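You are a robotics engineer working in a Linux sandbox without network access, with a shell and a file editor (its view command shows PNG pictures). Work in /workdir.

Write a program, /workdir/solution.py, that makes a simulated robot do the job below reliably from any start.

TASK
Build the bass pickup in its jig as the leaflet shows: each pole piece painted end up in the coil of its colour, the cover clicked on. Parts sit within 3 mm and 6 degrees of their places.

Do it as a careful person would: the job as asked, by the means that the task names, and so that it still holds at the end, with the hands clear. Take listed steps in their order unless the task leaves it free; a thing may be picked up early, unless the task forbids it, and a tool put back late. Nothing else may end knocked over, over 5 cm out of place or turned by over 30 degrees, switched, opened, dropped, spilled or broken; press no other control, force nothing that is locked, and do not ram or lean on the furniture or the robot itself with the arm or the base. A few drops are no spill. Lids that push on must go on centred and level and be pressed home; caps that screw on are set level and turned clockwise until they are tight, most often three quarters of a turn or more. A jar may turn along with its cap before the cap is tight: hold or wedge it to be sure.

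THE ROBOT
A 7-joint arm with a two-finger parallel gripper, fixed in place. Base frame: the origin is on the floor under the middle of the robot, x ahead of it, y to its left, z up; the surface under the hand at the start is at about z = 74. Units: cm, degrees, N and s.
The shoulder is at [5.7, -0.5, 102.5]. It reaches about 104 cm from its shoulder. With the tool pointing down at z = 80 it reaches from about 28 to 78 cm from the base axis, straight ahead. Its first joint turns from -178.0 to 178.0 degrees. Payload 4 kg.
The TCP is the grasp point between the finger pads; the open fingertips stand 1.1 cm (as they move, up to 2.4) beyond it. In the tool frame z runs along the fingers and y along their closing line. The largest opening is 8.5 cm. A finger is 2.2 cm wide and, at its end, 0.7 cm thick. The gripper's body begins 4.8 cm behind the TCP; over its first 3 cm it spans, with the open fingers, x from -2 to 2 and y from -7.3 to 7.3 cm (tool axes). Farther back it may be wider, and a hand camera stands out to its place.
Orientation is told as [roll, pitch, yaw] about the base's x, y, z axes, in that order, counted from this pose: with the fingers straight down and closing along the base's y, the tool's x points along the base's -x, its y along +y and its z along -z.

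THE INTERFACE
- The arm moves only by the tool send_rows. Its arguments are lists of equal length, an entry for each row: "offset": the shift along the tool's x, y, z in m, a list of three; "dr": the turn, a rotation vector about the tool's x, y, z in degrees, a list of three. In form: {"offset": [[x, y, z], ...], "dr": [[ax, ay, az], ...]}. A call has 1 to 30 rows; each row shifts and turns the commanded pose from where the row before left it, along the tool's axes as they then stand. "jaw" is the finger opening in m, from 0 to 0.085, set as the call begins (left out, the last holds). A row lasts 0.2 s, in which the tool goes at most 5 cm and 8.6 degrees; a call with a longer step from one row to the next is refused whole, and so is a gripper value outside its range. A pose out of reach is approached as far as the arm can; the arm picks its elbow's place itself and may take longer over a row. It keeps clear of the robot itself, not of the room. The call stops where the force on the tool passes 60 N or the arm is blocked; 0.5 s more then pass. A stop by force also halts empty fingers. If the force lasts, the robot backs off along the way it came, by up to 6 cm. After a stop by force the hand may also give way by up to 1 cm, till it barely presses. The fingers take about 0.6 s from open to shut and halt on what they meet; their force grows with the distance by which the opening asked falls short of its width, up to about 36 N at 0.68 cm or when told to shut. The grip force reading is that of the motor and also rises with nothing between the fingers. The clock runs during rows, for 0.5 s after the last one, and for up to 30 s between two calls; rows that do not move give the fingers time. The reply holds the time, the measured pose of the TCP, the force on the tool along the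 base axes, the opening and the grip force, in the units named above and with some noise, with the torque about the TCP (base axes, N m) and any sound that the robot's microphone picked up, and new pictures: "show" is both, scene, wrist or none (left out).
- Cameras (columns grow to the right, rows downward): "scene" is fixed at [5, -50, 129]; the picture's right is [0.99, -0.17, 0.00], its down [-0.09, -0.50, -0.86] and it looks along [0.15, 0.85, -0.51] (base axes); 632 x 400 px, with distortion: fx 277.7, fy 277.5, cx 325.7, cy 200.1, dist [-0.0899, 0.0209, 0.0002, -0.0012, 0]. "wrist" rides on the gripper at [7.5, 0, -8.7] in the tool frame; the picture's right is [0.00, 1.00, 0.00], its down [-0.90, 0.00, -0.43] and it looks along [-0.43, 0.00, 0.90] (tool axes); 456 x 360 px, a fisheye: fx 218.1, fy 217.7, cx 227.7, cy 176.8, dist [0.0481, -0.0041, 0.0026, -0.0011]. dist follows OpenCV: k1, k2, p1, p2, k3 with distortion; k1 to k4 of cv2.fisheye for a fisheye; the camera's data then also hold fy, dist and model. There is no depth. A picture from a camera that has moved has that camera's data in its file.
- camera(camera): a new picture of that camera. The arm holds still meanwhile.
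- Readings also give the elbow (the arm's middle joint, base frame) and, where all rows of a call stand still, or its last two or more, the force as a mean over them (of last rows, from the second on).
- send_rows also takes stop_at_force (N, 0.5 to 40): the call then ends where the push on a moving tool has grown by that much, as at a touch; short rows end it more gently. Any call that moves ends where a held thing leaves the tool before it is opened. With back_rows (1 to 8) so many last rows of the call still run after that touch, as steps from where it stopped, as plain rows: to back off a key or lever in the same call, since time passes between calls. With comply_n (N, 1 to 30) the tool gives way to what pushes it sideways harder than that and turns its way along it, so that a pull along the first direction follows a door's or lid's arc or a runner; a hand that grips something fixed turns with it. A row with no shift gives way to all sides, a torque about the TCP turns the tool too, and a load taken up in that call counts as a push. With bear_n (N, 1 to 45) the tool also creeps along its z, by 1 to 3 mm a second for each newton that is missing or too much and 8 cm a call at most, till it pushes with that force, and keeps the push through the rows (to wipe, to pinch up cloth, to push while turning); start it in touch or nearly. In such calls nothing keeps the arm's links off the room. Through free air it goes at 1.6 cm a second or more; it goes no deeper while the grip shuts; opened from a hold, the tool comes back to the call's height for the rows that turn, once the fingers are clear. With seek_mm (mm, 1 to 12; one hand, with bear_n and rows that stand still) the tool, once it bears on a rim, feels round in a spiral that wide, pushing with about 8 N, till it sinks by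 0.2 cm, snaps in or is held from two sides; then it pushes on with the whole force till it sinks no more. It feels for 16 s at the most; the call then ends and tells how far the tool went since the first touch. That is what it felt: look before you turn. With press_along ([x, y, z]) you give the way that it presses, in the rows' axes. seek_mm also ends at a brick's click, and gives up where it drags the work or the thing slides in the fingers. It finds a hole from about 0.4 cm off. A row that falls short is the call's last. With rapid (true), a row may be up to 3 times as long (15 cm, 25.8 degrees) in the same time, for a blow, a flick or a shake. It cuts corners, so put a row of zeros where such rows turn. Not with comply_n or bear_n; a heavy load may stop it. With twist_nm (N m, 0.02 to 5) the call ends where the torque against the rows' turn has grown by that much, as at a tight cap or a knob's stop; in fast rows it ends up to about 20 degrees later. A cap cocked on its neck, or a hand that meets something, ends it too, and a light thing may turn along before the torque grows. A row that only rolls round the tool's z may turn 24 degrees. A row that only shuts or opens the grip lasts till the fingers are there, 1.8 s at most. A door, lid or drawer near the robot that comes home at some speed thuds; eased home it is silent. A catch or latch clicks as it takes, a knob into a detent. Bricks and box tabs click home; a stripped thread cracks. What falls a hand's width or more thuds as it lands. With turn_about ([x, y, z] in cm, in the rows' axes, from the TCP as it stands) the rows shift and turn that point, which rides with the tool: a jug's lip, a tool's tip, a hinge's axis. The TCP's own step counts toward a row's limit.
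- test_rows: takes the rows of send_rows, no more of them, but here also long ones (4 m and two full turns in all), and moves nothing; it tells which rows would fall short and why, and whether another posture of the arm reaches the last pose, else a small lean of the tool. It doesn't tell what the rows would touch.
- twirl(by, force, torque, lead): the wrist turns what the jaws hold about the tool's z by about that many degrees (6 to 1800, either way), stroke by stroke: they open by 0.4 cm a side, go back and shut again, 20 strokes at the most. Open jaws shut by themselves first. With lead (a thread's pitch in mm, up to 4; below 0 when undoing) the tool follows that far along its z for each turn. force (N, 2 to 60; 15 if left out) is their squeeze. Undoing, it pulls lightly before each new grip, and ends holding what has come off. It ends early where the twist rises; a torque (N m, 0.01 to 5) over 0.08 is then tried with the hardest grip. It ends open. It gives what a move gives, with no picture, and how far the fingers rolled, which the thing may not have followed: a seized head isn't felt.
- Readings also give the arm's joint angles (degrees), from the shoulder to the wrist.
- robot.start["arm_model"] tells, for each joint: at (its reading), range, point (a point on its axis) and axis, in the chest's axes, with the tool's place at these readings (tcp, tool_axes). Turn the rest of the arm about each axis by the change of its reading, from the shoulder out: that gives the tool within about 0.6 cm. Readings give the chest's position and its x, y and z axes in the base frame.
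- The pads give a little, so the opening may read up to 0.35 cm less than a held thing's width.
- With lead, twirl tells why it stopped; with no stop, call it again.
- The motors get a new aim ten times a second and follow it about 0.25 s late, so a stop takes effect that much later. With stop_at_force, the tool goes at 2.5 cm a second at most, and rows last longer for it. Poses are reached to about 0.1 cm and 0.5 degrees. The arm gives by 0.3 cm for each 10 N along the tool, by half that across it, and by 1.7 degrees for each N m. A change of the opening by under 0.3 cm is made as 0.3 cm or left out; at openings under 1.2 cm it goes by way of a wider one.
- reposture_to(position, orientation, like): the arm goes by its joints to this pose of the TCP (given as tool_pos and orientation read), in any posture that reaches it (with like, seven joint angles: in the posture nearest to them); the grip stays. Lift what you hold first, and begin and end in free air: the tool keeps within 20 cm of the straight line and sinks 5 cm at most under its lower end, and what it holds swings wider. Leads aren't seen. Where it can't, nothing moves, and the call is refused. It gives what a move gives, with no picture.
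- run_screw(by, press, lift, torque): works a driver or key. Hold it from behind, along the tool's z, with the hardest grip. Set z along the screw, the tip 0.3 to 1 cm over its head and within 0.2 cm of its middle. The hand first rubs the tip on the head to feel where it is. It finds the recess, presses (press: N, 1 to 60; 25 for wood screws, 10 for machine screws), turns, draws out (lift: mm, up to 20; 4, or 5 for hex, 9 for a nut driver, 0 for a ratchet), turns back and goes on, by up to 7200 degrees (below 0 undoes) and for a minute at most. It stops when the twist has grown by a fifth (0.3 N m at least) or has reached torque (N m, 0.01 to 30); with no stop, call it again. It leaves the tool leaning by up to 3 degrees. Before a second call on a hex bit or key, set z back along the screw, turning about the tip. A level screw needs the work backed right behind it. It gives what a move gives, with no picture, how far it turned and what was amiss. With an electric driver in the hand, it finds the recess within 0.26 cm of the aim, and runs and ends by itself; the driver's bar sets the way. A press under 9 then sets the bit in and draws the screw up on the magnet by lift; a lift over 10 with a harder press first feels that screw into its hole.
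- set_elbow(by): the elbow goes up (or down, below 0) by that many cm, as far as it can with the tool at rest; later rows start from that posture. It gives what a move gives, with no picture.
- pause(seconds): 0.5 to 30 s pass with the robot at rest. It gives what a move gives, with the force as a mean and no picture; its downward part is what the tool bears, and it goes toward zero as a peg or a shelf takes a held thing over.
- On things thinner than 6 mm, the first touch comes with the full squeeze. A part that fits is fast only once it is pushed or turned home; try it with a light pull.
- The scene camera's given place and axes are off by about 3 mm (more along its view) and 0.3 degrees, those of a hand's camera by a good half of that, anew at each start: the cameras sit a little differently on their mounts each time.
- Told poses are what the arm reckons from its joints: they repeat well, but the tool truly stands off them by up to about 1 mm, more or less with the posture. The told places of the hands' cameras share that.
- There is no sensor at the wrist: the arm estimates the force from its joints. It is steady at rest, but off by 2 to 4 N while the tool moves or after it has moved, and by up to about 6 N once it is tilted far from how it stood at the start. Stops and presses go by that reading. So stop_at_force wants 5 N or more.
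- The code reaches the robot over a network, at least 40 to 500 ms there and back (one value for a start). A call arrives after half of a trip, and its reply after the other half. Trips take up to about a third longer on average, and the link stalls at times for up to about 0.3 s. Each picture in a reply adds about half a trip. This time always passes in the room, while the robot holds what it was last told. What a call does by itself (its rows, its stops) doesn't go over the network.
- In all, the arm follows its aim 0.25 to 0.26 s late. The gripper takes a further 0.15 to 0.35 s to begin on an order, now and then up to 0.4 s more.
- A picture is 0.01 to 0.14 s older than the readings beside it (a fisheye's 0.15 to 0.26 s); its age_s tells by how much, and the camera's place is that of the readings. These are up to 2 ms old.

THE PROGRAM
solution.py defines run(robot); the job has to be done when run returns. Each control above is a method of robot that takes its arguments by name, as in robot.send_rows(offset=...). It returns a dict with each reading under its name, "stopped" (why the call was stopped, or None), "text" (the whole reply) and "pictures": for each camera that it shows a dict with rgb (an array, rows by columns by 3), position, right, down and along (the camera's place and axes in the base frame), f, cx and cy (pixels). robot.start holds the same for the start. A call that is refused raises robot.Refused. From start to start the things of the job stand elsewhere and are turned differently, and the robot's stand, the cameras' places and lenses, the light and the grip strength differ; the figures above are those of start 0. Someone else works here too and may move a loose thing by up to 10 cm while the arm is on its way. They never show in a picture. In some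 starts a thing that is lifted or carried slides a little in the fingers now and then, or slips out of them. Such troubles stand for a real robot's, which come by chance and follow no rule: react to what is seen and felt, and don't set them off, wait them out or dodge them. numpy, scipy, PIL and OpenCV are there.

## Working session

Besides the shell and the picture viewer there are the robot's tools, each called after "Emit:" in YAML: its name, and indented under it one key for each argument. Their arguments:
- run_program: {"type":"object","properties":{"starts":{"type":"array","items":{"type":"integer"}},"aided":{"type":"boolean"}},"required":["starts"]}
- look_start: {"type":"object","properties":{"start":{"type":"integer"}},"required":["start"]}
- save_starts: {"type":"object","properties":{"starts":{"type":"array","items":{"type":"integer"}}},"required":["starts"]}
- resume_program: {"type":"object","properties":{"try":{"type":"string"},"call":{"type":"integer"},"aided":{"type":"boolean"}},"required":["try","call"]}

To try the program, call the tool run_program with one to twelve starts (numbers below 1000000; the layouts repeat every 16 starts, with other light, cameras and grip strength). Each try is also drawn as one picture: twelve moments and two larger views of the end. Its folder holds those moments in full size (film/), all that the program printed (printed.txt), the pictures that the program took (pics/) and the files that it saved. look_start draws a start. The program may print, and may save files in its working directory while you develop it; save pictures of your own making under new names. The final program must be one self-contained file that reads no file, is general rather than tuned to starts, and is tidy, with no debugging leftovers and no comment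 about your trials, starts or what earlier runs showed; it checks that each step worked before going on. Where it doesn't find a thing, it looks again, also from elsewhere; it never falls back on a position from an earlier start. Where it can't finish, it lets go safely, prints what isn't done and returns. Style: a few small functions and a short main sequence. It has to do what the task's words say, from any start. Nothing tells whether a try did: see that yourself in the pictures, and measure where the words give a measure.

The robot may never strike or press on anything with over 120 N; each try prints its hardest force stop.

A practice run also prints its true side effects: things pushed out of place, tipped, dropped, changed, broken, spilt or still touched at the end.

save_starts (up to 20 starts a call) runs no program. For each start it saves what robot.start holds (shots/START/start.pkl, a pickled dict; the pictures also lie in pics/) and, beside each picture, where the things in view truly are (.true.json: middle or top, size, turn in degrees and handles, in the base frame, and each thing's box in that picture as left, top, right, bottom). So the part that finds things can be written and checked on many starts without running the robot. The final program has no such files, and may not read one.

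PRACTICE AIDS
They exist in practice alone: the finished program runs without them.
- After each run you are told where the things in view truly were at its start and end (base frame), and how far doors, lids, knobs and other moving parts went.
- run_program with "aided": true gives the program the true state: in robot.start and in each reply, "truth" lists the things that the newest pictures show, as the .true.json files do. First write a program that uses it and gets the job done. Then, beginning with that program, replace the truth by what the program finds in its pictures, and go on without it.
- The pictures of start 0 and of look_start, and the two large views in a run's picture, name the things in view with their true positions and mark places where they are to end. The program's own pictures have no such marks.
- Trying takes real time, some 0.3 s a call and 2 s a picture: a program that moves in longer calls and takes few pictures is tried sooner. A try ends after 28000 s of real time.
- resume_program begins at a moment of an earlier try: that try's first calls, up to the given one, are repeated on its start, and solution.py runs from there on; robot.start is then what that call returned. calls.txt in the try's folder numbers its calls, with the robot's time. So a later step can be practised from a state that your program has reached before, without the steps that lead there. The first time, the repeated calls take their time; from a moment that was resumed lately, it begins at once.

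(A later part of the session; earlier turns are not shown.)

```bash
cd /workdir && sed -n 330,660p solution.py
```

```text
def fit_pole(shots, guess, solids):
    """The middle and the axis of the pole that best fits the pictures and rests on something, and its score."""
    random = np.random.default_rng(0)
    half_lying = np.tile([(1, 1, 1), (1, 1, 0)], (2000, 1))
    tries = np.c_[guess + .45 * random.normal(size=(4000, 3)), half_lying * random.normal(size=(4000, 3))]
    skin = pole_skin(np.arange(0, 360, 45)[:, None], np.linspace(-1, 1, 4))
    for spread in .25 * .75 ** np.arange(10):
        middles, axes = tries[:, :3], unit(tries[:, 3:])
        sunk = depth_in(solids, middles[:, None] + skin @ pole_axes(axes, (0, .001, 1)), bored=True).max(1)
        scores = np.mean([pole_likeness(shot, middles, axes) for shot in shots], 0)
        scores -= .3 * np.minimum(abs(sunk), 1) + .15 * norm((middles - guess)[:, :2], axis=1) ** 2
        best = np.c_[middles, axes][np.argsort(-scores)[:60]]
        tries = np.r_[best, np.repeat(best, 10, 0) + spread * random.normal(size=(600, 6))]
    return best[0, :3], best[0, 3:], scores.max()


# Moving

class Unfinished(Exception):
    """A step of the job could not be done."""


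def yaw_and_lean(tool):
    """The inverse of hand()."""
    axis = tool[:3, 2]
    sideways = max(norm(axis[:2]), 1e-9)
    lean = axis[:2] / sideways * np.degrees(np.arctan2(sideways, -axis[2]))
    return np.r_[-turn_of(inv(hand((0, 0, 0), 0, lean)) @ tool)[2] % 360, lean]


def raised(pose, by):
    return frame((0, 0, by)) @ pose


def lifted(tool):
    """The tool straight above, at the height at which it and its load clear the work."""
    return raised(tool, max(CLEAR - tool[2, 3], 0))


class Arm:
    """The robot, its camera's calibration, and what it remembers: its aim, sounds, tried grips, emptied holes."""

    def __init__(self, robot):
        self.robot, self.reply = robot, robot.start
        self.aim = self.pose
        self.shoulder = np.add(robot.start['chest position'], (6, 0, 0))
        self.white, self.mount = None, np.eye(4)
        self.heard, self.emptied, self.tried = '', [], {'grip': [], 'pick': [], 'drag': []}

    @property
    def pose(self):
        return tool_pose(self.reply)

    @property
    def opening(self):
        return self.reply['width']

    @property
    def stopped(self):
        return bool(self.reply['stopped']) or 'out of reach' in self.reply['text']

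    def holds(self, part):
        return self.opening > part.size[1] - .45

    def reaches(self, tool):
        return norm(apply(tool, (0, 0, -30.95)) - self.shoulder) < 72.3

    def doubt(self, deed, pose):
        """A cost for a deed at a place where it has been tried before."""
        return 15 * sum(norm((pose - old)[:3, 3]) < .8 for old in self.tried[deed])

    def outward(self, point):
        return unit((point - self.shoulder)[:2])

    def home(self):
        """Take up a posture with the elbow up and all joints far from their ends."""
        place = (50, 0, TABLE + 26)
        self.move(raised(self.aim, max(place[2] - self.aim[2, 3], 0)))
        try:
            self.reply = self.robot.reposture_to(position=place, orientation=[0, 0, 180], like=[0, 25, 0, 80, 0, 75, 0])
        except self.robot.Refused as reason:
            print('Going on in the present posture:', reason)
        self.aim = self.pose

    def move(self, goal, step=4., rest=0, **options):
        """Go straight to a pose, never turning through yaw 0. Tells whether the arm was stopped."""
        start, end = (np.r_[pose[:3, 3], yaw_and_lean(pose)] for pose in (self.aim, goal))
        way = end - start
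        count = int(max(norm(way[:3]) / step, norm(way[3:]) / 7)) + 1
        shares = np.minimum(np.arange(count + rest + 1) / count, 1)
        for first in range(0, count + rest, 30):
            poses = [hand(point[:3], point[3], point[4:]) for point in start + shares[first:first + 31, None] * way]
            rows = [inv(a) @ b for a, b in zip(poses, poses[1:])]
            self.reply = self.robot.send_rows(offset=[(row[:3, 3] / 100).tolist() for row in rows],
                                              dr=[turn_of(row).tolist() for row in rows], **options)
            self.aim = poses[-1]
            self.heard += str(self.reply.get('heard', ''))
            if self.stopped or 'bear_n' in options:
                self.aim = self.pose
                if "row's line" in self.reply['text'] and norm(way[3:]) < .01:
                    along = unit(way[:3])
                    self.aim = frame(start[:3] + along * (along @ (self.pose[:3, 3] - start[:3])), goal[:3, :3])
                break
        return self.stopped

    def travel(self, goal, **options):
        """Go to a pose, over the work and not through it."""
        for pose in (self.aim, goal):
            if pose[2, 3] < CLEAR - .1 and norm((goal - self.aim)[:2, 3]) > .5 and self.move(lifted(pose)):
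                return True
        return self.move(goal, **options)

    def jaws(self, opening):
        self.move(self.aim, rest=3, jaw=opening / 100)

    def look(self, goal, opening=None):
        """Go to a pose and take a picture there."""
        self.travel(goal, rest=2, show='wrist', **({'jaw': opening / 100} if opening else {}))
        if 'wrist' not in self.reply['pictures']:
            self.move(self.aim, rest=2, show='wrist')
        drift = inv(self.aim) @ self.pose
        self.aim = self.aim @ frame(.4 * drift[:3, 3], .4 * turn_of(drift))
        if self.white is None:
            self.white = np.median(self.reply['pictures']['wrist']['rgb'][40:300, 60:400], axis=(0, 1))
        return Shot(self.reply, self.white, self.mount)

    def view(self, point, yaw, ahead=5., above=7.):
        """Look at a point that lies below the fingers, toward the camera; leans out if it is far."""
        poses = [hand(point, yaw, self.outward(point) * lean) @ frame((-ahead, 0, -above)) for lean in range(0, 46, 2)]
        return self.look(next(filter(self.reaches, poses), poses[-1]), 8.5)


# Finding things

def overview(arm, places, spots, wanted):
    """Look down on the bench from these spots, and note where the things show best."""
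    shots = [arm.look(hand((*spot, TABLE + 20), 180, (20, 0)), 8.5) for spot in spots]
    for part, height in HEIGHTS.items():
        if part in places and (part is PLATE or is_seated(places, part)):
            continue
        found = [search(shot, part, frame((*shot.camera[:2, 3], TABLE + height)), 24, far_end(places))
                 for shot in shots]
        pose, score = max(found, key=itemgetter(1))
        if score > (.85 if part is PLATE else .25 if part is wanted else .5):
            places[part] = pose


def locate(arm, places, part, measure):
    """Measure a thing where it was last seen; if that fails, look over the bench for it and try again."""
    for spots in [()] + SURVEYS:
        if spots:
            overview(arm, places, spots, part)
        pose = measure(arm, places, part) if part in places else None
        if pose is not None:
            places[part] = pose
            return pose
        places.pop(part, None)
    raise Unfinished(f'the {part.name} was not found')


def measure_plate(arm, places, part):
    shot = arm.view(places[part][:3, 3], 90, 6.5, 6.5)
    pose, share = fit([shot], part, search(shot, part, frame(places[part][:3, 3]), 3)[0], (.3, .3, .1, 0, 0, 3))
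    far_side_first = pose @ frame(turn=(0, 0, 0 if pose[0, 1] > 0 else 180))
    return far_side_first if share > .7 else None


def measure_loose(arm, places, part):
    """A coil's or the cover's pose, however it leans, from above and from either side of it."""
    spot, spread = places[part][:2, 3], (.5, .5, .6, 0 if part is WINDING else 12, 6, 4)
    shot = arm.view(np.r_[spot, TABLE + 3], 180, 6.5, 10)
    planes = [frame((*spot, TABLE + height)) for height in np.arange(1.4, 6.4, .7)]
    guesses = [search(shot, part, plane, 10, far_end(places))[0] for plane in planes]
    pose, share = best_fit([shot], part, guesses, spread)
    if share > .5:
        shots = [arm.view(pose[:3, 3] + side * pose[:3, 1] * (1, 1, 0), 180) for side in (-4, 4)]
        pose, share = best_fit(shots, part, [pose, *guesses], spread)
    return pose if share > .6 else None


def side_of(coil_pose):
    """The frame of a coil's winding on its +y side."""
    return coil_pose @ frame((0, BLUE_COIL.size[1] / 2, -BLUE_COIL.size[2] / 2), (-90, 0, 0))


def measure_coil(arm, places, coil):
    """A coil's pose by its flange or, if it has fallen on its side, by its winding; its +y side is the higher."""
    pose = measure_loose(arm, places, coil)
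    if pose is not None:
        return pose @ frame(turn=(0, 0, 180 * (pose[2, 1] < 0)))
    side = measure_loose(arm, {**places, WINDING: places[coil]}, WINDING)
    if side is None:
        return None
    faces_jig = side[:2, 1] @ (side - places[PLATE])[:2, 3] > 0
    return side @ frame(turn=(0, 0, 180 * faces_jig)) @ inv(side_of(np.eye(4)))


def measure_rack(arm, places, part):
    """The rack's pose; its poles' painted ends, seen from all round, also calibrate the camera."""
    guess = search(arm.view(places[part][:3, 3], 180, 5, 8), part, frame(places[part][:3, 3]), 6)[0]
    plane = frame((*guess[:2, 3], RACK_TOP))
    shots = [arm.view(plane[:3, 3], yaw, ahead, 6.5) for yaw, ahead in ((90, 1.5), (180, 1.5), (180, 7), (270, 1.5))]
    seen = [(shot, dot, k) for shot in shots for tone in (RED, BLUE) for dot in dots(shot, tone, plane, 9)
            for k, top in enumerate(rack_tops(guess)) if norm(dot - top) < 1.2]

    def poses(change):
        return frame(change[:3] * .2, change[3:6] * .2), guess @ frame((*change[6:8], 0), (0, 0, 3 * change[8]))

    def misses(change):
        mount, rack = poses(change)
        tops = rack_tops(rack) + np.pad(.1 * change[9:].reshape(-1, 2), ((0, 0), (0, 1)))
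        pixels = [shot.project(tops[k], shot.told @ mount) - shot.project(dot) for shot, dot, k in seen]
        return np.r_[change, 4 * np.ravel(pixels)]

    best = least_squares(misses, np.zeros(9 + 2 * len(RACK_HOLES)), loss='soft_l1')
    if len(seen) < 16 or best.fun.std() > 4:
        return None
    arm.mount, rack = poses(best.x)
    return rack


def far_end(places):
    """The x beyond which the leaflet stands, whose drawings look like the parts."""
    return places[PLATE][0, 3] + 13 if PLATE in places else np.inf


def rack_tops(rack):
    return apply(rack, [(x, y, RACK_TOP - rack[2, 3]) for x, y, _ in RACK_HOLES])


def seat_of(places, part):
    """Where a coil or the cover is to end."""
    return places[PLATE] @ frame((0, {BLUE_COIL: ROW_Y, RED_COIL: -ROW_Y, COVER: 0}[part], part.size[2]))


def solids_in(places, but=None):
    """What stands on the bench, as (part, pose) pairs."""
    leaflet = (Part('leaflet', (60, 120), 0), frame((*places[PLATE][:2, 3] + (15, 0), TABLE), (0, -54, 0)))
    return [leaflet] + [(block, pose @ frame(place)) for part, pose in places.items() if part is not but
                        for block, place in BLOCKS.get(part, [(part, (0, 0, 0))])]


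def is_seated(places, part):
    if part not in (BLUE_COIL, RED_COIL, COVER):
        return False
    ends = [(x * part.size[0] / 2, 0, 0) for x in (-1, 1)]
    return norm(np.sort(apply(inv(seat_of(places, part)) @ places[part], ends), axis=0) - ends, axis=1).max() < .4


# Handling

def intrusion(tool, opening, solids):
    """How deep the hand would reach into the bench or into solids."""
    boxes = finger_boxes(opening) + [((-4, 4), (-7.3, 7.3), (-8, -4.8)), ((4, 9.5), (-2.5, 2.5), (-11, -6.5))]
    points = [point for box in boxes for point in product(*map(np.linspace, *zip(*box), (3, 4, 9)))]
    return depth_in(solids, apply(tool, points)).max()


def best_grip(arm, grips, solids):
    """The best of grips given as (cost, tool pose, opening); want of room and earlier tries add to their cost."""
    best = (np.inf, None, None)
    for cost, tool, opening in sorted(grips, key=itemgetter(0)):
        if cost < min(best[0], 60) and 30 < yaw_and_lean(tool)[0] < 330 and arm.reaches(lifted(tool)):
            cost += 100 * max(intrusion(tool, opening, solids) + .2, 0) + arm.doubt('grip', tool)
            best = min(best, (cost, tool, opening), key=itemgetter(0))
    return best


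def side_grips(part, pose):
    """Ways to grip a coil or the cover by its long sides; the squarer, the less they cost."""
    skews = np.r_[np.linspace(0, -np.degrees(np.arcsin(pose[2, 1])), 4), np.divide((-35, -18, 18, 35), part.size[1])]
    pitches = (0, -5, 5, -10, 10, -15, 15, -22, 22, -30, 30)
    for flip, shift, pitch, skew, play in product((0, 180), (0, -1, 1, -2, 2), pitches, skews, (1.2, .7)):
        depth = GRIP_DEPTH[part] + .006 * part.size[1] * abs(skew)
        tool = pose @ frame((shift, 0, -depth), (skew, pitch, 0)) @ hand((0, 0, tip_depth(part.size[1])), flip)
        cost = 3 * abs(shift) + abs(pitch) + 1.5 * abs(skew) - 4 * play + abs(yaw_and_lean(tool)[0] - 150) / 60
        yield cost, tool, part.size[1] + play


def pole_grips(middle, axis, others):
    """Ways to grip a stray pole, and none of the others; the squarer and the fuller, the less they cost."""
    heading = np.degrees(np.arctan2(axis[1], axis[0]))
    leans = [(0, 0), *(lean for tilt in (-20, -10, 10, 20) for lean in ((tilt, 0), (0, tilt)))]
    line = np.linspace(-.5, .5, 21) * POLE_LENGTH
    for yaw, lean in product(np.arange(0, 360, 22.5), leans):
        over = hand(middle, heading + yaw, lean)
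        x, y, z = axis @ over[:3, :3]
        for shift, depth, play in product((0, -.5, .5, -1, 1), (.6, .75, .9), (1.1, .6)):
            tip = depth - pole_span(z) / 2
            tool = over @ frame((shift, 0, tip - tip_depth(pole_span(y))))
            touch = np.count_nonzero((abs(line * x - shift) < 1.1) & (line * z < tip - .1)) / 10
            cost = 40 * abs(y) * np.sqrt(abs(1 - y * y)) + 3 * abs(y) + norm(lean) / 4 + 2 * abs(shift) - 4 * play
            if touch > .3 and not (abs(apply(inv(tool), others)) < (1.6, .8, 2.5)).all(1).any():
                yield cost - 12 * min(touch, 1.2) - 15 * depth, tool, pole_span(y) + play


def close_on(arm, tool, least, most):
    """Go down to a pose and grip; lets go again unless the width of what is held lies in this range."""
    start, opening = arm.aim, arm.opening
    arm.move(tool, step=.3, stop_at_force=8)
    if norm((arm.pose - tool)[:3, 3]) < .3:
        arm.jaws(0)
        if least < arm.opening < most:
            return True
        arm.jaws(opening)
    arm.tried['grip'].append(tool)
    arm.move(start)
    return False


def presses(arm, part, pose):
    """Ways to set the shut fingers on a part's top, given like grips."""
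    heading = np.degrees(np.arctan2(pose[1, 0], pose[0, 0]))
    for yaw, x, y, lean in product(range(0, 360, 90), (0, -2, 2), (0, -.2, .2), range(0, 45, 5)):
        spot = apply(pose, (x, y * part.size[1], 0))
        tool = hand(spot, heading + yaw, arm.outward(spot) * lean) @ frame((0, 0, -tip_depth(0)))
        yield 2 * abs(x) + 10 * abs(y) + lean / 3 + abs(yaw_and_lean(tool)[0] - 180) / 60, tool, 0


def drag(arm, part, pose, solids):
    """Press on a coil or the cover and slide it a little way, to where it is best gripped."""
    def cost(way):
        path = [frame(way * share) @ pose for share in (1 / 3, 2 / 3, 1)]
        underside = grid(.5, .25) * part.size + (0, 0, .3 - part.size[2])
        blocked = np.mean([max(depth_in(solids, apply(there, underside)).max(), 0) for there in path])
        return (best_grip(arm, side_grips(part, path[-1]), solids)[0] + 100 * blocked
                + 2 * norm(way) + way[:2] @ arm.outward(pose[:3, 3]) + arm.doubt('drag', path[-1]))

    ways = [apply(frame(turn=(0, 0, yaw)), (far, 0, 0)) for yaw, far in product(range(0, 360, 45), (2.5, 6))]
    way = min(ways, key=cost)
    tool = best_grip(arm, presses(arm, part, pose), solids)[1]
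```

```bash
cd /workdir && sed -n 660,1000p solution.py
```

```text
    tool = best_grip(arm, presses(arm, part, pose), solids)[1]
    if tool is None:
        raise Unfinished(f'the {part.name} is out of reach')
    arm.tried['drag'].append(frame(way) @ pose)
    if not arm.travel(raised(tool, 1.5), jaw=0, rest=1):
        arm.move(raised(tool, -.5), step=.1, stop_at_force=5)
        arm.move(frame(way) @ arm.aim, step=.3, bear_n=8, press_along=(-arm.aim[2, :3]).tolist())
        arm.move(raised(arm.aim, HOVER), step=1)


def squared(held):
    """The pose in the tool frame that a part takes when the jaws close on its sides."""
    along, across = unit(held[:3, 0] * (1, 0, 1)), (0, np.sign(held[1, 1]), 0)
    return frame(held[:3, 3] * (1, 0, 1), np.column_stack([along, across, np.cross(along, across)]))


def pick_loose(arm, part, pose, solids):
    """Take up a coil or the cover. Gives its pose in the tool frame, or None if it is not held."""
    cost, tool, opening = best_grip(arm, side_grips(part, pose), solids)
    if cost + arm.doubt('pick', pose) > 20:
        return drag(arm, part, pose, solids)
    arm.tried['pick'].append(pose)
    shot = arm.look(tool @ frame((0, 0, -HOVER)), opening)
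    now, share = best_fit([shot], part, [pose], (.3, .3, .05, 1, 1, 2))
    unmoved = share > .6 and norm((now - pose)[:3, 3]) < 1
    if unmoved and close_on(arm, now @ inv(pose) @ tool, part.size[1] - .4, part.size[1] + .22):
        return squared(inv(arm.pose) @ now)
    return None


def insert(arm, held, seat, entry, release):
    """Lower a held part into its seat, feeling for the way in if it catches.

    entry and release are the heights over the seat at which it can catch and at which it can be let go.
    """
    tool = seat @ inv(held)
    arm.move(raised(tool, entry + .35), step=1, rest=1)
    if arm.move(raised(tool, release), step=.06, stop_at_force=5) and arm.pose[2, 3] > tool[2, 3] + release + .15:
        arm.move(arm.aim, rest=2, bear_n=5, seek_mm=4)
    height = arm.pose[2, 3] - tool[2, 3]
    if height < release - .15:
        arm.move(raised(arm.aim, release - height), step=.2)
    return height < release + .2


def carry_in(arm, places, part, held, entry):
    """Bring a held coil or cover to its seat and let go. Tells whether it is then seen to sit there."""
    seat, solids = seat_of(places, part), solids_in(places, part)
    seat = seat @ frame(turn=(0, 0, 0 if (seat @ inv(held))[1, 0] < 0 else 180))
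    arm.move(arm.aim @ frame((0, 0, -HOVER)), step=1)
    for _ in range(3):
        shot = arm.look(raised(seat, entry + 1.2) @ inv(held)) if arm.holds(part) else None
        if not arm.holds(part):
            break
        guesses = [shot.tool @ held, search(shot, part, shot.tool @ held, 1.5, yaws=[0])[0]]
        pose, share = best_fit([shot], part, guesses, (.4, .2, .4, 6, 6, 2))
        if share > .5:
            held = inv(shot.tool) @ pose
        heights = (height for height in np.arange(.35, entry, .05)
                   if intrusion(raised(seat, height) @ inv(held), arm.opening, solids) < 0)
        if insert(arm, held, seat, entry, next(heights, entry)):
            break
    places[part], kept = arm.pose @ held, arm.holds(part)
    let_go(arm)
    return kept and inspect(arm, places, part)


def inspect(arm, places, part):
    """Whether a coil or the cover is seen to sit in its seat."""
    seat = seat_of(places, part)
    shot = arm.view(seat[:3, 3], 90, 5.5, 5.5)
    pose, share = fit([shot], part, search(shot, part, seat, 1.5)[0], (.3, .3, .5, 3, 5, 3))
    if share > .5:
        places[part] = pose
    return share > .5 and is_seated(places, part)


def let_go(arm):
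    arm.jaws(min(arm.opening + .9, 8.5))
    arm.move(arm.aim @ frame((0, 0, -2)), step=1)


def set_down(arm, tool):
    """Put what is held down on the bench, with the tool at this pose."""
    if not (arm.move(raised(arm.aim, HOVER), step=1) or arm.travel(raised(tool, .7), rest=1)):
        arm.move(tool, step=.1, stop_at_force=5)
    let_go(arm)


def spare_spot(places):
    return np.r_[places[PLATE][:2, 3] + (-13.5, 10.5), TABLE]


def right_coil(arm, places, coil):
    """Take a coil that lies on its side to the spare spot, and let it tip onto its flange there."""
    held = pick_loose(arm, WINDING, side_of(places[coil]), solids_in(places, coil))
    if held is not None:
        places[coil] = frame(spare_spot(places) + (0, 0, 1.8))
        tipped = [places[coil] @ frame(turn=(0, 0, yaw)) @ frame(turn=(42, 0, 0)) for yaw in (0, 180)]
        tool = min((side_of(pose) @ inv(held) for pose in tipped), key=lambda tool: abs(yaw_and_lean(tool)[0] - 180))
        set_down(arm, raised(tool, max(intrusion(tool, arm.opening + .9, []) + .1, 0)))


# Poles that go astray

def watch(arm, places):
    """Pictures of the bench round the jig and the rack, always from the same spots."""
    spots = ((-1, 0), (-1, 11), (-1, 22), (-14, 22), (-14, 11), (-14, 0))
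    return [arm.look(hand((*places[PLATE][:2, 3] + spot, TABLE + 14), 180, (20, 0)), 8.5) for spot in spots]


def changed_spots(arm, places, before, tops):
    """The places where something small has appeared since the pictures before, poles with these tops aside."""
    after = watch(arm, places)
    for shot, top, down in product(after, tops, (0, .4, .8, 1.3)):
        if down < 1 or top[2] < RACK_TOP + .5:
            cv2.circle(shot.free, np.int32(shot.project(top - (0, 0, down)).round()).tolist(), 6, 0, -1)
    votes, spots = [], []
    for height in (.5, 1.1, 2, 2.6, 3.1, 3.8, 4.8, 5.4):
        plane = frame((*places[PLATE][:2, 3] + (0, 8), TABLE + height))
        change = sum(difference(old, new, plane) for old, new in zip(before, after))
        spots.append(apply(plane, grid(24, .15)))
        small = cv2.GaussianBlur(change, (0, 0), 2.7) - np.maximum(cv2.GaussianBlur(change, (0, 0), 13), 0)
        votes.append(small * (depth_in(solids_in(places), spots[-1]) < -.3))
    votes, spots = np.ravel(votes), np.reshape(spots, (-1, 3))
    while votes.max() > .6:
        spot = spots[votes.argmax()]
        yield spot
        votes[norm((spots - spot)[:, :2], axis=1) < 2] = 0


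def measure_pole(arm, places, coil, guess):
    """The middle of a pole near this place and its axis toward the painted end, or None."""
    solids = solids_in(places)
    shots = [arm.view(guess, yaw, ahead) for yaw, ahead in ((90, -2), (180, 4), (180, 12), (270, -2))]
    sights = [guess + (0, 0, .5) + np.linspace(.05, .4, 12)[:, None] * (shot.camera[:3, 3] - guess) for shot in shots]
    shots = [shot for shot, sight in zip(shots, sights) if depth_in(solids, sight).max() < 0] or shots
    middle, axis, score = fit_pole(shots, guess, solids)

    def painted(way):
        end = middle + way * POLE_LENGTH / 2
        return sum(paint(shot, coil.tone, end) for shot in shots if unit(shot.camera[:3, 3] - end) @ way > .3)

    return (middle, max(axis, -axis, key=painted)) if score > .4 else None


def move_pole(arm, places, middle, axis, tops):
    """Bring a stray pole to the spare spot; if it is there, turn it a quarter turn toward upright."""
    there = norm((middle - spare_spot(places))[:2]) < 3
    level = frame(middle, (0, 0, np.degrees(np.arctan2(-axis[0], axis[1]))))
    if there and abs(axis[1]) > .97:
        level[2, 3] = TABLE + POLE_WIDTH / 2
        tool = level @ hand((0, .5, -.33), 90, (0, -55)) @ frame((1.1, 0, -tip_depth(POLE_WIDTH)))
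        opening, turn = 2.2, 90
    elif there and axis[2] < -.8:
        level = frame(middle)
        tool, opening, turn = level @ hand((0, 0, .3 + tip_depth(POLE_WIDTH)), 90), 2.2, -55
    else:
        others = [top for top in tops if all(norm((top - spot)[:2]) > .8 for spot in (middle, *arm.emptied))]
        solids = solids_in(places) + [(POLE, frame(top)) for top in others]
        (_, tool, opening), turn = best_grip(arm, pole_grips(middle, axis, others), solids), 0
        if tool is None:
            raise Unfinished('a pole has rolled out of reach')
    carries = [frame(spare_spot(places), (0, 0, yaw)) @ frame(turn=(turn, 0, 0)) @ inv(level) for yaw in (0, 180)]
    handy_yaw = yaw_and_lean(tool)[0] if turn else 180
    carry = min(carries, key=lambda carry: abs(yaw_and_lean(carry @ tool)[0] - handy_yaw))
    goal = raised(carry @ tool, pole_span(carry[2, :3] @ axis) / 2 + .05)
    arm.travel(raised(tool, HOVER), jaw=opening / 100, rest=1)
    if close_on(arm, tool, .6, opening):
        set_down(arm, raised(goal, max(intrusion(goal, opening, []) + .1, 0)))


def stand_up(arm, places, coil, before, tops):
    """Find a stray pole and stand it on the spare spot, painted end up. Gives its top, or None."""
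    for _ in range(TRIES):
        found = (measure_pole(arm, places, coil, spot) for spot in islice(changed_spots(arm, places, before, tops), 4))
        middle, axis = next(filter(None, found), (None, None))
        if middle is None:
            break
        if norm((middle - spare_spot(places))[:2]) < 3 and axis[2] > .9:
            return np.r_[middle[:2], TABLE + POLE_LENGTH]
        move_pole(arm, places, middle, axis, tops)
    return None


# The steps of the leaflet

def mount_coil(arm, places, coil):
    for _ in range(TRIES):
        pose = locate(arm, places, coil, measure_coil)
        if pose[2, 1] > pose[2, 2]:
            right_coil(arm, places, coil)
            continue
        held = pick_loose(arm, coil, pose, solids_in(places, coil))
        if held is not None and carry_in(arm, places, coil, held, 1.):
            return
    raise Unfinished(f'the {coil.name} does not sit on its pins')


def next_in_rack(arm, places, coil):
    """The top of the nearest pole of the coil's colour in the rack, or None."""
    for spots in ((), SURVEYS[0]):
        if spots:
            overview(arm, places, spots, RACK)
        plane = frame((*places[RACK][:2, 3], RACK_TOP))
        tops = dots(arm.view(plane[:3, 3], 180, 5, 6.5), coil.tone, plane, 8)
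        if tops:
            return min(tops, key=itemgetter(0))
    return None


def pick_pole(arm, coil, top):
    """Take up an upright pole. Gives the pose of its top in the tool frame, or None if it was missed."""
    grips = [hand(top - (0, 0, .75), 180, (lean, 0)) @ frame((0, 0, -tip_depth(POLE_WIDTH)))
             for lean in range(0, 30, 2)]
    tool = next((grip for grip in grips if arm.reaches(lifted(grip))), grips[-1])
    tops = dots(arm.look(raised(tool, HOVER), 2.4), coil.tone, frame(top), .6)
    if len(tops) != 1 or not close_on(arm, frame(tops[0] - top) @ tool, .6, 1.4):
        return None
    arm.emptied.append(tops[0])
    held = inv(arm.pose) @ frame(tops[0])
    held[1, 3] = 0
    return held


def set_pole(arm, places, held, top):
    """Bring a held pole to its hole; if it will not go in, stand it on the spare spot."""
    arm.move(raised(arm.aim, HOVER), step=1)
    seat = frame(top)
    over = raised(seat, 2.4) @ inv(held)
    for _ in range(2):
        if not arm.holds(POLE) or arm.travel(over, rest=1) or insert(arm, held, seat, 1.4, .8):
            return let_go(arm)
    return set_down(arm, frame(spare_spot(places) + (0, 0, POLE_LENGTH)) @ inv(held))


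def pole_tops(places, coil):
    """Where the tops of a coil's poles are to end, from the rack's side on."""
    holes = apply(places[coil], [(x, 0, 0) for x in POLE_X])
    return [np.r_[hole[:2], places[PLATE][2, 3] + POLE_LENGTH] for hole in sorted(holes, key=lambda hole: -hole[1])]


def filled_holes(arm, places, coil):
    """The tops of the poles that show in a coil, and those of the poles that it lacks."""
    aslant, above = (arm.view(seat_of(places, coil)[:3, 3], 180, ahead, 5.5) for ahead in (0, 6.5))
    places[coil] = fit([above], coil, seat_of(places, coil), (.2, .2, 0, 0, 0, 2))[0]
    full, empty = [], []
    for top in pole_tops(places, coil):
        (full if shows_end(above, coil, top) and shows_end(aslant, coil, top) else empty).append(top)
    return full, empty


def fill_coil(arm, places, coil, before, tops):
    """Set poles till each hole of the coil shows one. tops are those of the other poles; gives the new ones."""
    (full, empty), astray = filled_holes(arm, places, coil), False
    for _ in range(len(POLE_X) + TRIES):
        top = stand_up(arm, places, coil, before, tops + full) if astray else None
        top = next_in_rack(arm, places, coil) if top is None else top
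        held = None if top is None else pick_pole(arm, coil, top)
        astray = top is None
        if held is not None:
            set_pole(arm, places, held, empty[0])
            count = len(full)
            full, empty = filled_holes(arm, places, coil)
            astray = len(full) <= count
        if not empty:
            return full
    raise Unfinished(f'a pole is missing in the {coil.name}')


def press_cover(arm, places):
    """Push on the cover's long edges, beside the poles, harder and harder. Tells whether it snapped."""
    tool, arm.heard = seat_of(places, COVER) @ hand((0, 0, tip_depth(4.1)), 180), ''
    arm.travel(raised(tool, 1.5), jaw=.041, rest=2)
    arm.move(tool, step=.1, stop_at_force=6)
    for _ in range(22):
        if 'snap' in arm.heard or arm.reply['ft_force'][2] > 48:
            break
        arm.move(raised(arm.aim, -.2), rest=2)
    arm.move(raised(tool, 2.5), step=.5)
    return 'snap' in arm.heard


def mount_cover(arm, places):
    for _ in range(TRIES):
        held = pick_loose(arm, COVER, locate(arm, places, COVER, measure_loose), solids_in(places, COVER))
        if held is not None and carry_in(arm, places, COVER, held, 1.4):
            if not (press_cover(arm, places) or press_cover(arm, places)):
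                print('The cover was pressed home, but no click was heard.')
            if inspect(arm, places, COVER) or 'snap' in arm.heard:
                return
    raise Unfinished('the cover is not on')


def build(arm):
    places = {}
    arm.home()
    locate(arm, places, RACK, measure_rack)
    locate(arm, places, PLATE, measure_plate)
    for coil in (BLUE_COIL, RED_COIL):
        mount_coil(arm, places, coil)
    before = watch(arm, places)
    tops = list(rack_tops(places[RACK]))
    for coil in (BLUE_COIL, RED_COIL):
        tops += fill_coil(arm, places, coil, before, tops)
    mount_cover(arm, places)


def run(robot):
    arm = Arm(robot)
    try:
        build(arm)
    except (Unfinished, robot.Refused) as trouble:
        print(f'Not finished: {trouble}. The steps from there on are not done.')
        if arm.holds(POLE) and arm.reply['finger_force'] > 10:
            arm.move(raised(arm.aim, TABLE - arm.aim[2, 3]), step=.2, stop_at_force=5)
            let_go(arm)
    arm.move(raised(arm.aim, 8))
```

Emit:
run_program:
  starts: [208,209,210,211,212,213,214,215]
  aided: false

```text
start 208: the program ran to its end; ended at 656 s after 291 calls; force stops 0; side effects: none; picture: runs/040_start208/film.png
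truly, at the start (base frame, cm): red pickup coil middle [64.3, -24.6, 75.5], turned -80.0 degrees; red tipped pole piece middle [68.1, 20.1, 75.8], turned -90.0 degrees; red tipped pole piece middle [68.1, 8.1, 75.8], turned -90.0 degrees; red tipped pole piece middle [74.1, 16.1, 75.8], turned -90.0 degrees; red tipped pole piece middle [74.1, 12.1, 75.8], turned -90.0 degrees; blue pickup coil middle [69.5, -27.5, 75.5], turned -86.0 degrees; blue tipped pole piece middle [68.1, 16.1, 75.8], turned -90.0 degrees; blue tipped pole piece middle [68.1, 12.1, 75.8], turned -90.0 degrees; blue tipped pole piece middle [74.1, 20.1, 75.8], turned -90.0 degrees; blue tipped pole piece middle [74.1, 8.1, 75.8], turned -90.0 degrees; pickup cover middle [75.5, -23.1, 75.6], turned -84.0 degrees; coil board middle [71.0, -27.0, 74.4], turned -90.0 degrees; pickup base plate middle [71.0, -7.0, 77.2], turned -90.0 degrees; pickup jig middle [71.0, -7.0, 75.6], turned -90.0 degrees
truly, at the end (base frame, cm): red pickup coil middle [69.9, -7.0, 77.6], turned -90.0 degrees; red tipped pole piece middle [69.9, -4.1, 77.9], turned -89.0 degrees; red tipped pole piece middle [69.9, -6.1, 77.9], turned -89.0 degrees; red tipped pole piece middle [69.9, -8.0, 77.9], turned -89.0 degrees; red tipped pole piece middle [69.9, -9.9, 77.9], turned -89.0 degrees; blue pickup coil middle [72.2, -7.0, 77.6], turned -90.0 degrees; blue tipped pole piece middle [72.2, -4.1, 77.9], turned -165.0 degrees; blue tipped pole piece middle [72.2, -6.1, 77.9], turned -87.0 degrees; blue tipped pole piece middle [72.2, -8.0, 77.9], turned -74.0 degrees; blue tipped pole piece middle [72.2, -9.9, 77.9], turned -89.0 degrees; pickup cover middle [71.0, -7.1, 77.8], turned -90.0 degrees; pickup base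 plate middle [71.0, -7.1, 77.2], turned -90.0 degrees; pickup jig middle [71.0, -7.0, 75.6], turned -90.0 degrees; pole rack middle [71.1, 14.1, 74.7], turned -90.0 degrees; pickup leaflet middle [96.7, -6.2, 87.3], turned -89.0 degrees; coil board middle [71.0, -27.0, 74.4], turned -90.0 degrees

start 209: the program ran to its end; ended at 390 s after 204 calls; force stops 0; side effects: none; picture: runs/040_start209/film.png
truly, at the start (base frame, cm): red pickup coil middle [60.1, -13.3, 75.1], turned 174.0 degrees; blue pickup coil middle [58.5, -21.3, 75.5], turned 35.0 degrees; pickup cover middle [73.4, -17.7, 75.6], turned -30.0 degrees
truly, at the end (base frame, cm): red pickup coil middle [64.9, -2.0, 77.6], turned 90.0 degrees; red tipped pole piece middle [65.0, -1.0, 77.9], turned -110.0 degrees; red tipped pole piece middle [65.0, 0.9, 77.9], turned -108.0 degrees; red tipped pole piece middle [65.0, -4.9, 77.9], turned -107.0 degrees; red tipped pole piece middle [65.0, -3.0, 77.9], turned -110.0 degrees; blue pickup coil middle [67.2, -2.0, 77.6], turned -89.0 degrees; blue tipped pole piece middle [67.2, -1.1, 77.9], turned -106.0 degrees; blue tipped pole piece middle [67.2, 0.9, 77.9], turned -111.0 degrees; blue tipped pole piece middle [67.3, -4.9, 78.0], turned -108.0 degrees; blue tipped pole piece middle [67.2, -3.0, 77.9], turned -109.0 degrees; pickup cover middle [66.0, -2.0, 77.8], turned -90.0 degrees; pickup base plate middle [66.0, -2.0, 77.2], turned -90.0 degrees; pickup jig middle [66.0, -2.0, 75.6], turned -90.0 degrees; pole rack middle [66.2, 19.3, 74.7], turned -95.0 degrees; pickup leaflet middle [91.2, -4.1, 87.3], turned -93.0 degrees; coil board middle [66.0, -22.0, 74.4], turned -90.0 degrees

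start 210: the program ran to its end; ended at 494 s after 233 calls; force stops 0; side effects: none; picture: runs/040_start210/film.png
truly, at the start (base frame, cm): red pickup coil middle [54.9, -8.6, 75.1], turned -140.0 degrees; red tipped pole piece middle [63.0, 30.0, 75.8], turned -90.0 degrees; blue pickup coil middle [73.0, -16.9, 75.5], turned 139.0 degrees; pickup cover middle [66.0, -9.3, 75.5], turned 179.0 degrees; coil board middle [66.0, -17.0, 74.4], turned -90.0 degrees
truly, at the end (base frame, cm): red pickup coil middle [64.9, 3.0, 77.6], turned 90.0 degrees; red tipped pole piece middle [64.9, 4.0, 77.9], turned -91.0 degrees; red tipped pole piece middle [64.9, 5.9, 77.9], turned -92.0 degrees; red tipped pole piece middle [64.9, 0.1, 77.9], turned -90.0 degrees; red tipped pole piece middle [64.9, 2.1, 77.9], turned -90.0 degrees; blue pickup coil middle [67.2, 3.0, 77.6], turned 90.0 degrees; blue tipped pole piece middle [67.2, 4.0, 77.9], turned -91.0 degrees; blue tipped pole piece middle [67.2, 5.9, 77.9], turned -91.0 degrees; blue tipped pole piece middle [67.2, 0.1, 77.9], turned -91.0 degrees; blue tipped pole piece middle [67.2, 2.0, 77.9], turned -90.0 degrees; pickup cover middle [66.0, 3.0, 77.8], turned 90.0 degrees; pickup base plate middle [66.0, 3.0, 77.2], turned -90.0 degrees; pickup jig middle [66.0, 3.0, 75.6], turned -90.0 degrees; pole rack middle [66.0, 24.0, 74.7], turned -90.0 degrees; pickup leaflet middle [90.8, 4.4, 87.3], turned -95.0 degrees; coil board middle [66.0, -17.0, 74.4], turned -90.0 degrees

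start 211: the program ran to its end; ended at 450 s after 210 calls; force stops 0; side effects: none; picture: runs/040_start211/film.png
truly, at the start (base frame, cm): red pickup coil middle [57.2, -8.8, 75.5], turned 115.0 degrees; red tipped pole piece middle [63.7, 36.1, 75.8], turned -94.0 degrees; blue pickup coil middle [66.5, -11.3, 75.5], turned -63.0 degrees; blue tipped pole piece middle [69.7, 35.7, 75.8], turned -94.0 degrees; pickup cover middle [75.1, -7.4, 75.6], turned 72.0 degrees; pickup base plate middle [66.0, 8.0, 77.2], turned -90.0 degrees; pickup jig middle [66.0, 8.0, 75.6], turned -90.0 degrees; pole rack middle [66.3, 29.9, 74.7], turned -94.0 degrees; coil board middle [66.0, -12.0, 74.4], turned -90.0 degrees
truly, at the end (base frame, cm): red pickup coil middle [64.9, 8.0, 77.6], turned 90.0 degrees; red tipped pole piece middle [64.9, 9.0, 77.9], turned -102.0 degrees; red tipped pole piece middle [64.9, 10.9, 77.9], turned -101.0 degrees; red tipped pole piece middle [65.0, 5.1, 77.9], turned -102.0 degrees; red tipped pole piece middle [65.0, 7.1, 77.9], turned -101.0 degrees; blue pickup coil middle [67.2, 8.0, 77.6], turned -90.0 degrees; blue tipped pole piece middle [67.2, 9.0, 77.9], turned -101.0 degrees; blue tipped pole piece middle [67.2, 10.9, 77.9], turned -102.0 degrees; blue tipped pole piece middle [67.2, 5.1, 77.9], turned -104.0 degrees; blue tipped pole piece middle [67.2, 7.0, 77.9], turned -102.0 degrees; pickup cover middle [66.1, 8.0, 77.8], turned 91.0 degrees; pickup base plate middle [66.1, 8.0, 77.2], turned -90.0 degrees; pickup jig middle [66.0, 8.0, 75.6], turned -90.0 degrees; pole rack middle [66.3, 29.9, 74.7], turned -94.0 degrees; pickup leaflet middle [90.6, 10.3, 87.3], turned -88.0 degrees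; coil board middle [66.0, -12.0, 74.4], turned -90.0 degrees

start 212: the program ran to its end; ended at 453 s after 222 calls; force stops 0; side effects: none; picture: runs/040_start212/film.png
truly, at the start (base frame, cm): red pickup coil middle [58.7, -30.0, 75.5], turned 125.0 degrees; blue pickup coil middle [54.4, -19.8, 75.3], turned -175.0 degrees; pickup cover middle [71.3, -24.2, 75.6], turned 88.0 degrees; pickup base plate middle [66.0, -7.0, 77.2], turned -90.0 degrees; pickup jig middle [66.0, -7.0, 75.6], turned -90.0 degrees; coil board middle [66.0, -27.0, 74.4], turned -90.0 degrees
truly, at the end (base frame, cm): red pickup coil middle [64.9, -7.1, 77.6], turned 89.0 degrees; red tipped pole piece middle [65.0, -6.2, 77.9], turned -91.0 degrees; red tipped pole piece middle [65.0, -4.2, 77.9], turned -89.0 degrees; red tipped pole piece middle [64.9, -8.1, 77.9], turned -91.0 degrees; red tipped pole piece middle [64.9, -10.0, 77.9], turned -75.0 degrees; blue pickup coil middle [67.2, -7.1, 77.6], turned 90.0 degrees; blue tipped pole piece middle [67.2, -6.1, 77.9], turned -88.0 degrees; blue tipped pole piece middle [67.2, -4.2, 77.9], turned -89.0 degrees; blue tipped pole piece middle [67.2, -10.0, 77.9], turned -74.0 degrees; blue tipped pole piece middle [67.2, -8.1, 77.9], turned -87.0 degrees; pickup cover middle [66.0, -7.1, 77.8], turned 90.0 degrees; pickup base plate middle [66.0, -7.1, 77.2], turned -90.0 degrees; pickup jig middle [66.0, -7.0, 75.6], turned -90.0 degrees; pole rack middle [66.0, 14.0, 74.7], turned -90.0 degrees; pickup leaflet middle [89.6, -15.2, 87.3], turned -92.0 degrees; coil board middle [66.0, -27.0, 74.4], turned -90.0 degrees

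start 213: the program ran to its end; ended at 464 s after 204 calls; force stops 0; side effects: none; picture: runs/040_start213/film.png
truly, at the start (base frame, cm): red pickup coil middle [63.5, -16.5, 75.5], turned -94.0 degrees; blue pickup coil middle [69.5, -17.5, 75.5], turned -86.0 degrees; pickup cover middle [77.0, -17.0, 75.6], turned -95.0 degrees
truly, at the end (base frame, cm): red pickup coil middle [69.9, 3.1, 77.6], turned -90.0 degrees; red tipped pole piece middle [69.9, 4.0, 77.9], turned -104.0 degrees; red tipped pole piece middle [70.0, 5.9, 77.9], turned -105.0 degrees; red tipped pole piece middle [70.0, 0.2, 77.9], turned -106.0 degrees; red tipped pole piece middle [70.0, 2.1, 77.9], turned -106.0 degrees; blue pickup coil middle [72.2, 3.1, 77.6], turned -89.0 degrees; blue tipped pole piece middle [72.2, 4.0, 77.9], turned -109.0 degrees; blue tipped pole piece middle [72.1, 5.9, 77.9], turned -108.0 degrees; blue tipped pole piece middle [72.2, 0.2, 77.9], turned -107.0 degrees; blue tipped pole piece middle [72.2, 2.1, 77.9], turned -106.0 degrees; pickup cover middle [71.1, 3.0, 77.8], turned -90.0 degrees; pickup base plate middle [71.1, 3.0, 77.2], turned -90.0 degrees; pickup jig middle [71.0, 3.0, 75.6], turned -90.0 degrees; pole rack middle [71.5, 24.8, 74.7], turned -96.0 degrees; pickup leaflet middle [94.7, 0.3, 87.3], turned -87.0 degrees; coil board middle [71.0, -17.0, 74.4], turned -90.0 degrees

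start 214: the program ran to its end; ended at 435 s after 229 calls; force stops 0; side effects: none; picture: runs/040_start214/film.png
truly, at the start (base frame, cm): red pickup coil middle [63.5, -31.5, 75.5], turned -94.0 degrees; blue pickup coil middle [69.5, -32.5, 75.5], turned -86.0 degrees; pickup cover middle [77.4, -35.1, 75.6], turned 60.0 degrees
truly, at the end (base frame, cm): red pickup coil middle [69.9, -12.0, 77.6], turned -89.0 degrees; red tipped pole piece middle [69.8, -9.1, 77.9], turned -90.0 degrees; red tipped pole piece middle [69.9, -11.0, 77.9], turned -90.0 degrees; red tipped pole piece middle [69.9, -12.9, 77.9], turned -90.0 degrees; red tipped pole piece middle [69.9, -14.9, 77.9], turned -91.0 degrees; blue pickup coil middle [72.1, -11.9, 77.6], turned -89.0 degrees; blue tipped pole piece middle [72.1, -9.1, 77.9], turned -90.0 degrees; blue tipped pole piece middle [72.1, -11.0, 77.9], turned -89.0 degrees; blue tipped pole piece middle [72.1, -12.9, 77.9], turned -90.0 degrees; blue tipped pole piece middle [72.2, -14.8, 77.9], turned -90.0 degrees; pickup cover middle [71.0, -12.0, 77.8], turned 90.0 degrees; pickup base plate middle [71.0, -12.0, 77.2], turned -90.0 degrees; pickup jig middle [71.0, -12.0, 75.6], turned -90.0 degrees; pole rack middle [71.0, 9.0, 74.7], turned -90.0 degrees; pickup leaflet middle [93.5, -10.2, 87.3], turned -90.0 degrees; coil board middle [71.0, -32.0, 74.4], turned -90.0 degrees

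start 215: the program ran to its end; ended at 477 s after 210 calls; force stops 0; side effects: none; picture: runs/040_start215/film.png
truly, at the start (base frame, cm): red pickup coil middle [53.5, -31.5, 75.5], turned -94.0 degrees; blue pickup coil middle [59.5, -32.5, 75.5], turned -86.0 degrees; blue tipped pole piece middle [58.0, 11.0, 75.8], turned -90.0 degrees; pickup cover middle [67.0, -32.0, 75.6], turned -95.0 degrees; coil board middle [61.0, -32.0, 74.4], turned -90.0 degrees
truly, at the end (base frame, cm): red pickup coil middle [59.9, -12.1, 77.6], turned -90.0 degrees; red tipped pole piece middle [59.9, -9.2, 77.9], turned -90.0 degrees; red tipped pole piece middle [59.9, -11.1, 77.9], turned -88.0 degrees; red tipped pole piece middle [59.9, -13.1, 77.9], turned -90.0 degrees; red tipped pole piece middle [59.9, -15.0, 77.9], turned -90.0 degrees; blue pickup coil middle [62.2, -12.0, 77.6], turned -90.0 degrees; blue tipped pole piece middle [62.2, -9.1, 77.9], turned -90.0 degrees; blue tipped pole piece middle [62.2, -11.1, 77.9], turned -89.0 degrees; blue tipped pole piece middle [62.2, -13.0, 77.9], turned -90.0 degrees; blue tipped pole piece middle [62.2, -14.9, 77.9], turned -90.0 degrees; pickup cover middle [61.0, -12.1, 77.8], turned -90.0 degrees; pickup base plate middle [61.0, -12.1, 77.2], turned -90.0 degrees; pickup jig middle [61.0, -12.0, 75.6], turned -90.0 degrees; pole rack middle [61.0, 9.0, 74.7], turned -90.0 degrees; pickup leaflet middle [84.8, -19.6, 87.3], turned -87.0 degrees; coil board middle [61.0, -32.0, 74.4], turned -90.0 degrees
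```

```bash
cd /workdir; for k in 208 209 210 211 212 213 214 215; do d=runs/040_start$k; echo "== $k"; ls $d | tr '\n' ' '; echo; cat $d/printed.txt | head -5; grep -c . $d/calls.txt; grep -n -i -E "snap|left the tool|thud|heard" $d/calls.txt | cut -c1-220; done; head -5 runs/040_start208/calls.txt | cut -c1-400
```

```text
== 208
calls.txt film film.png pics printed.txt solution.py 
291
== 209
calls.txt film film.png pics printed.txt solution.py 
204
== 210
calls.txt film film.png pics printed.txt solution.py 
233
== 211
calls.txt film film.png pics printed.txt solution.py 
210
== 212
calls.txt film film.png pics printed.txt solution.py 
222
== 213
calls.txt film film.png pics printed.txt solution.py 
204
== 214
calls.txt film film.png pics printed.txt solution.py 
229
== 215
calls.txt film film.png pics printed.txt solution.py 
210
1 0.9 s send_rows
2 8.5 s reposture_to
3 10.4 s send_rows
4 13.3 s send_rows
5 17.3 s send_rows
```

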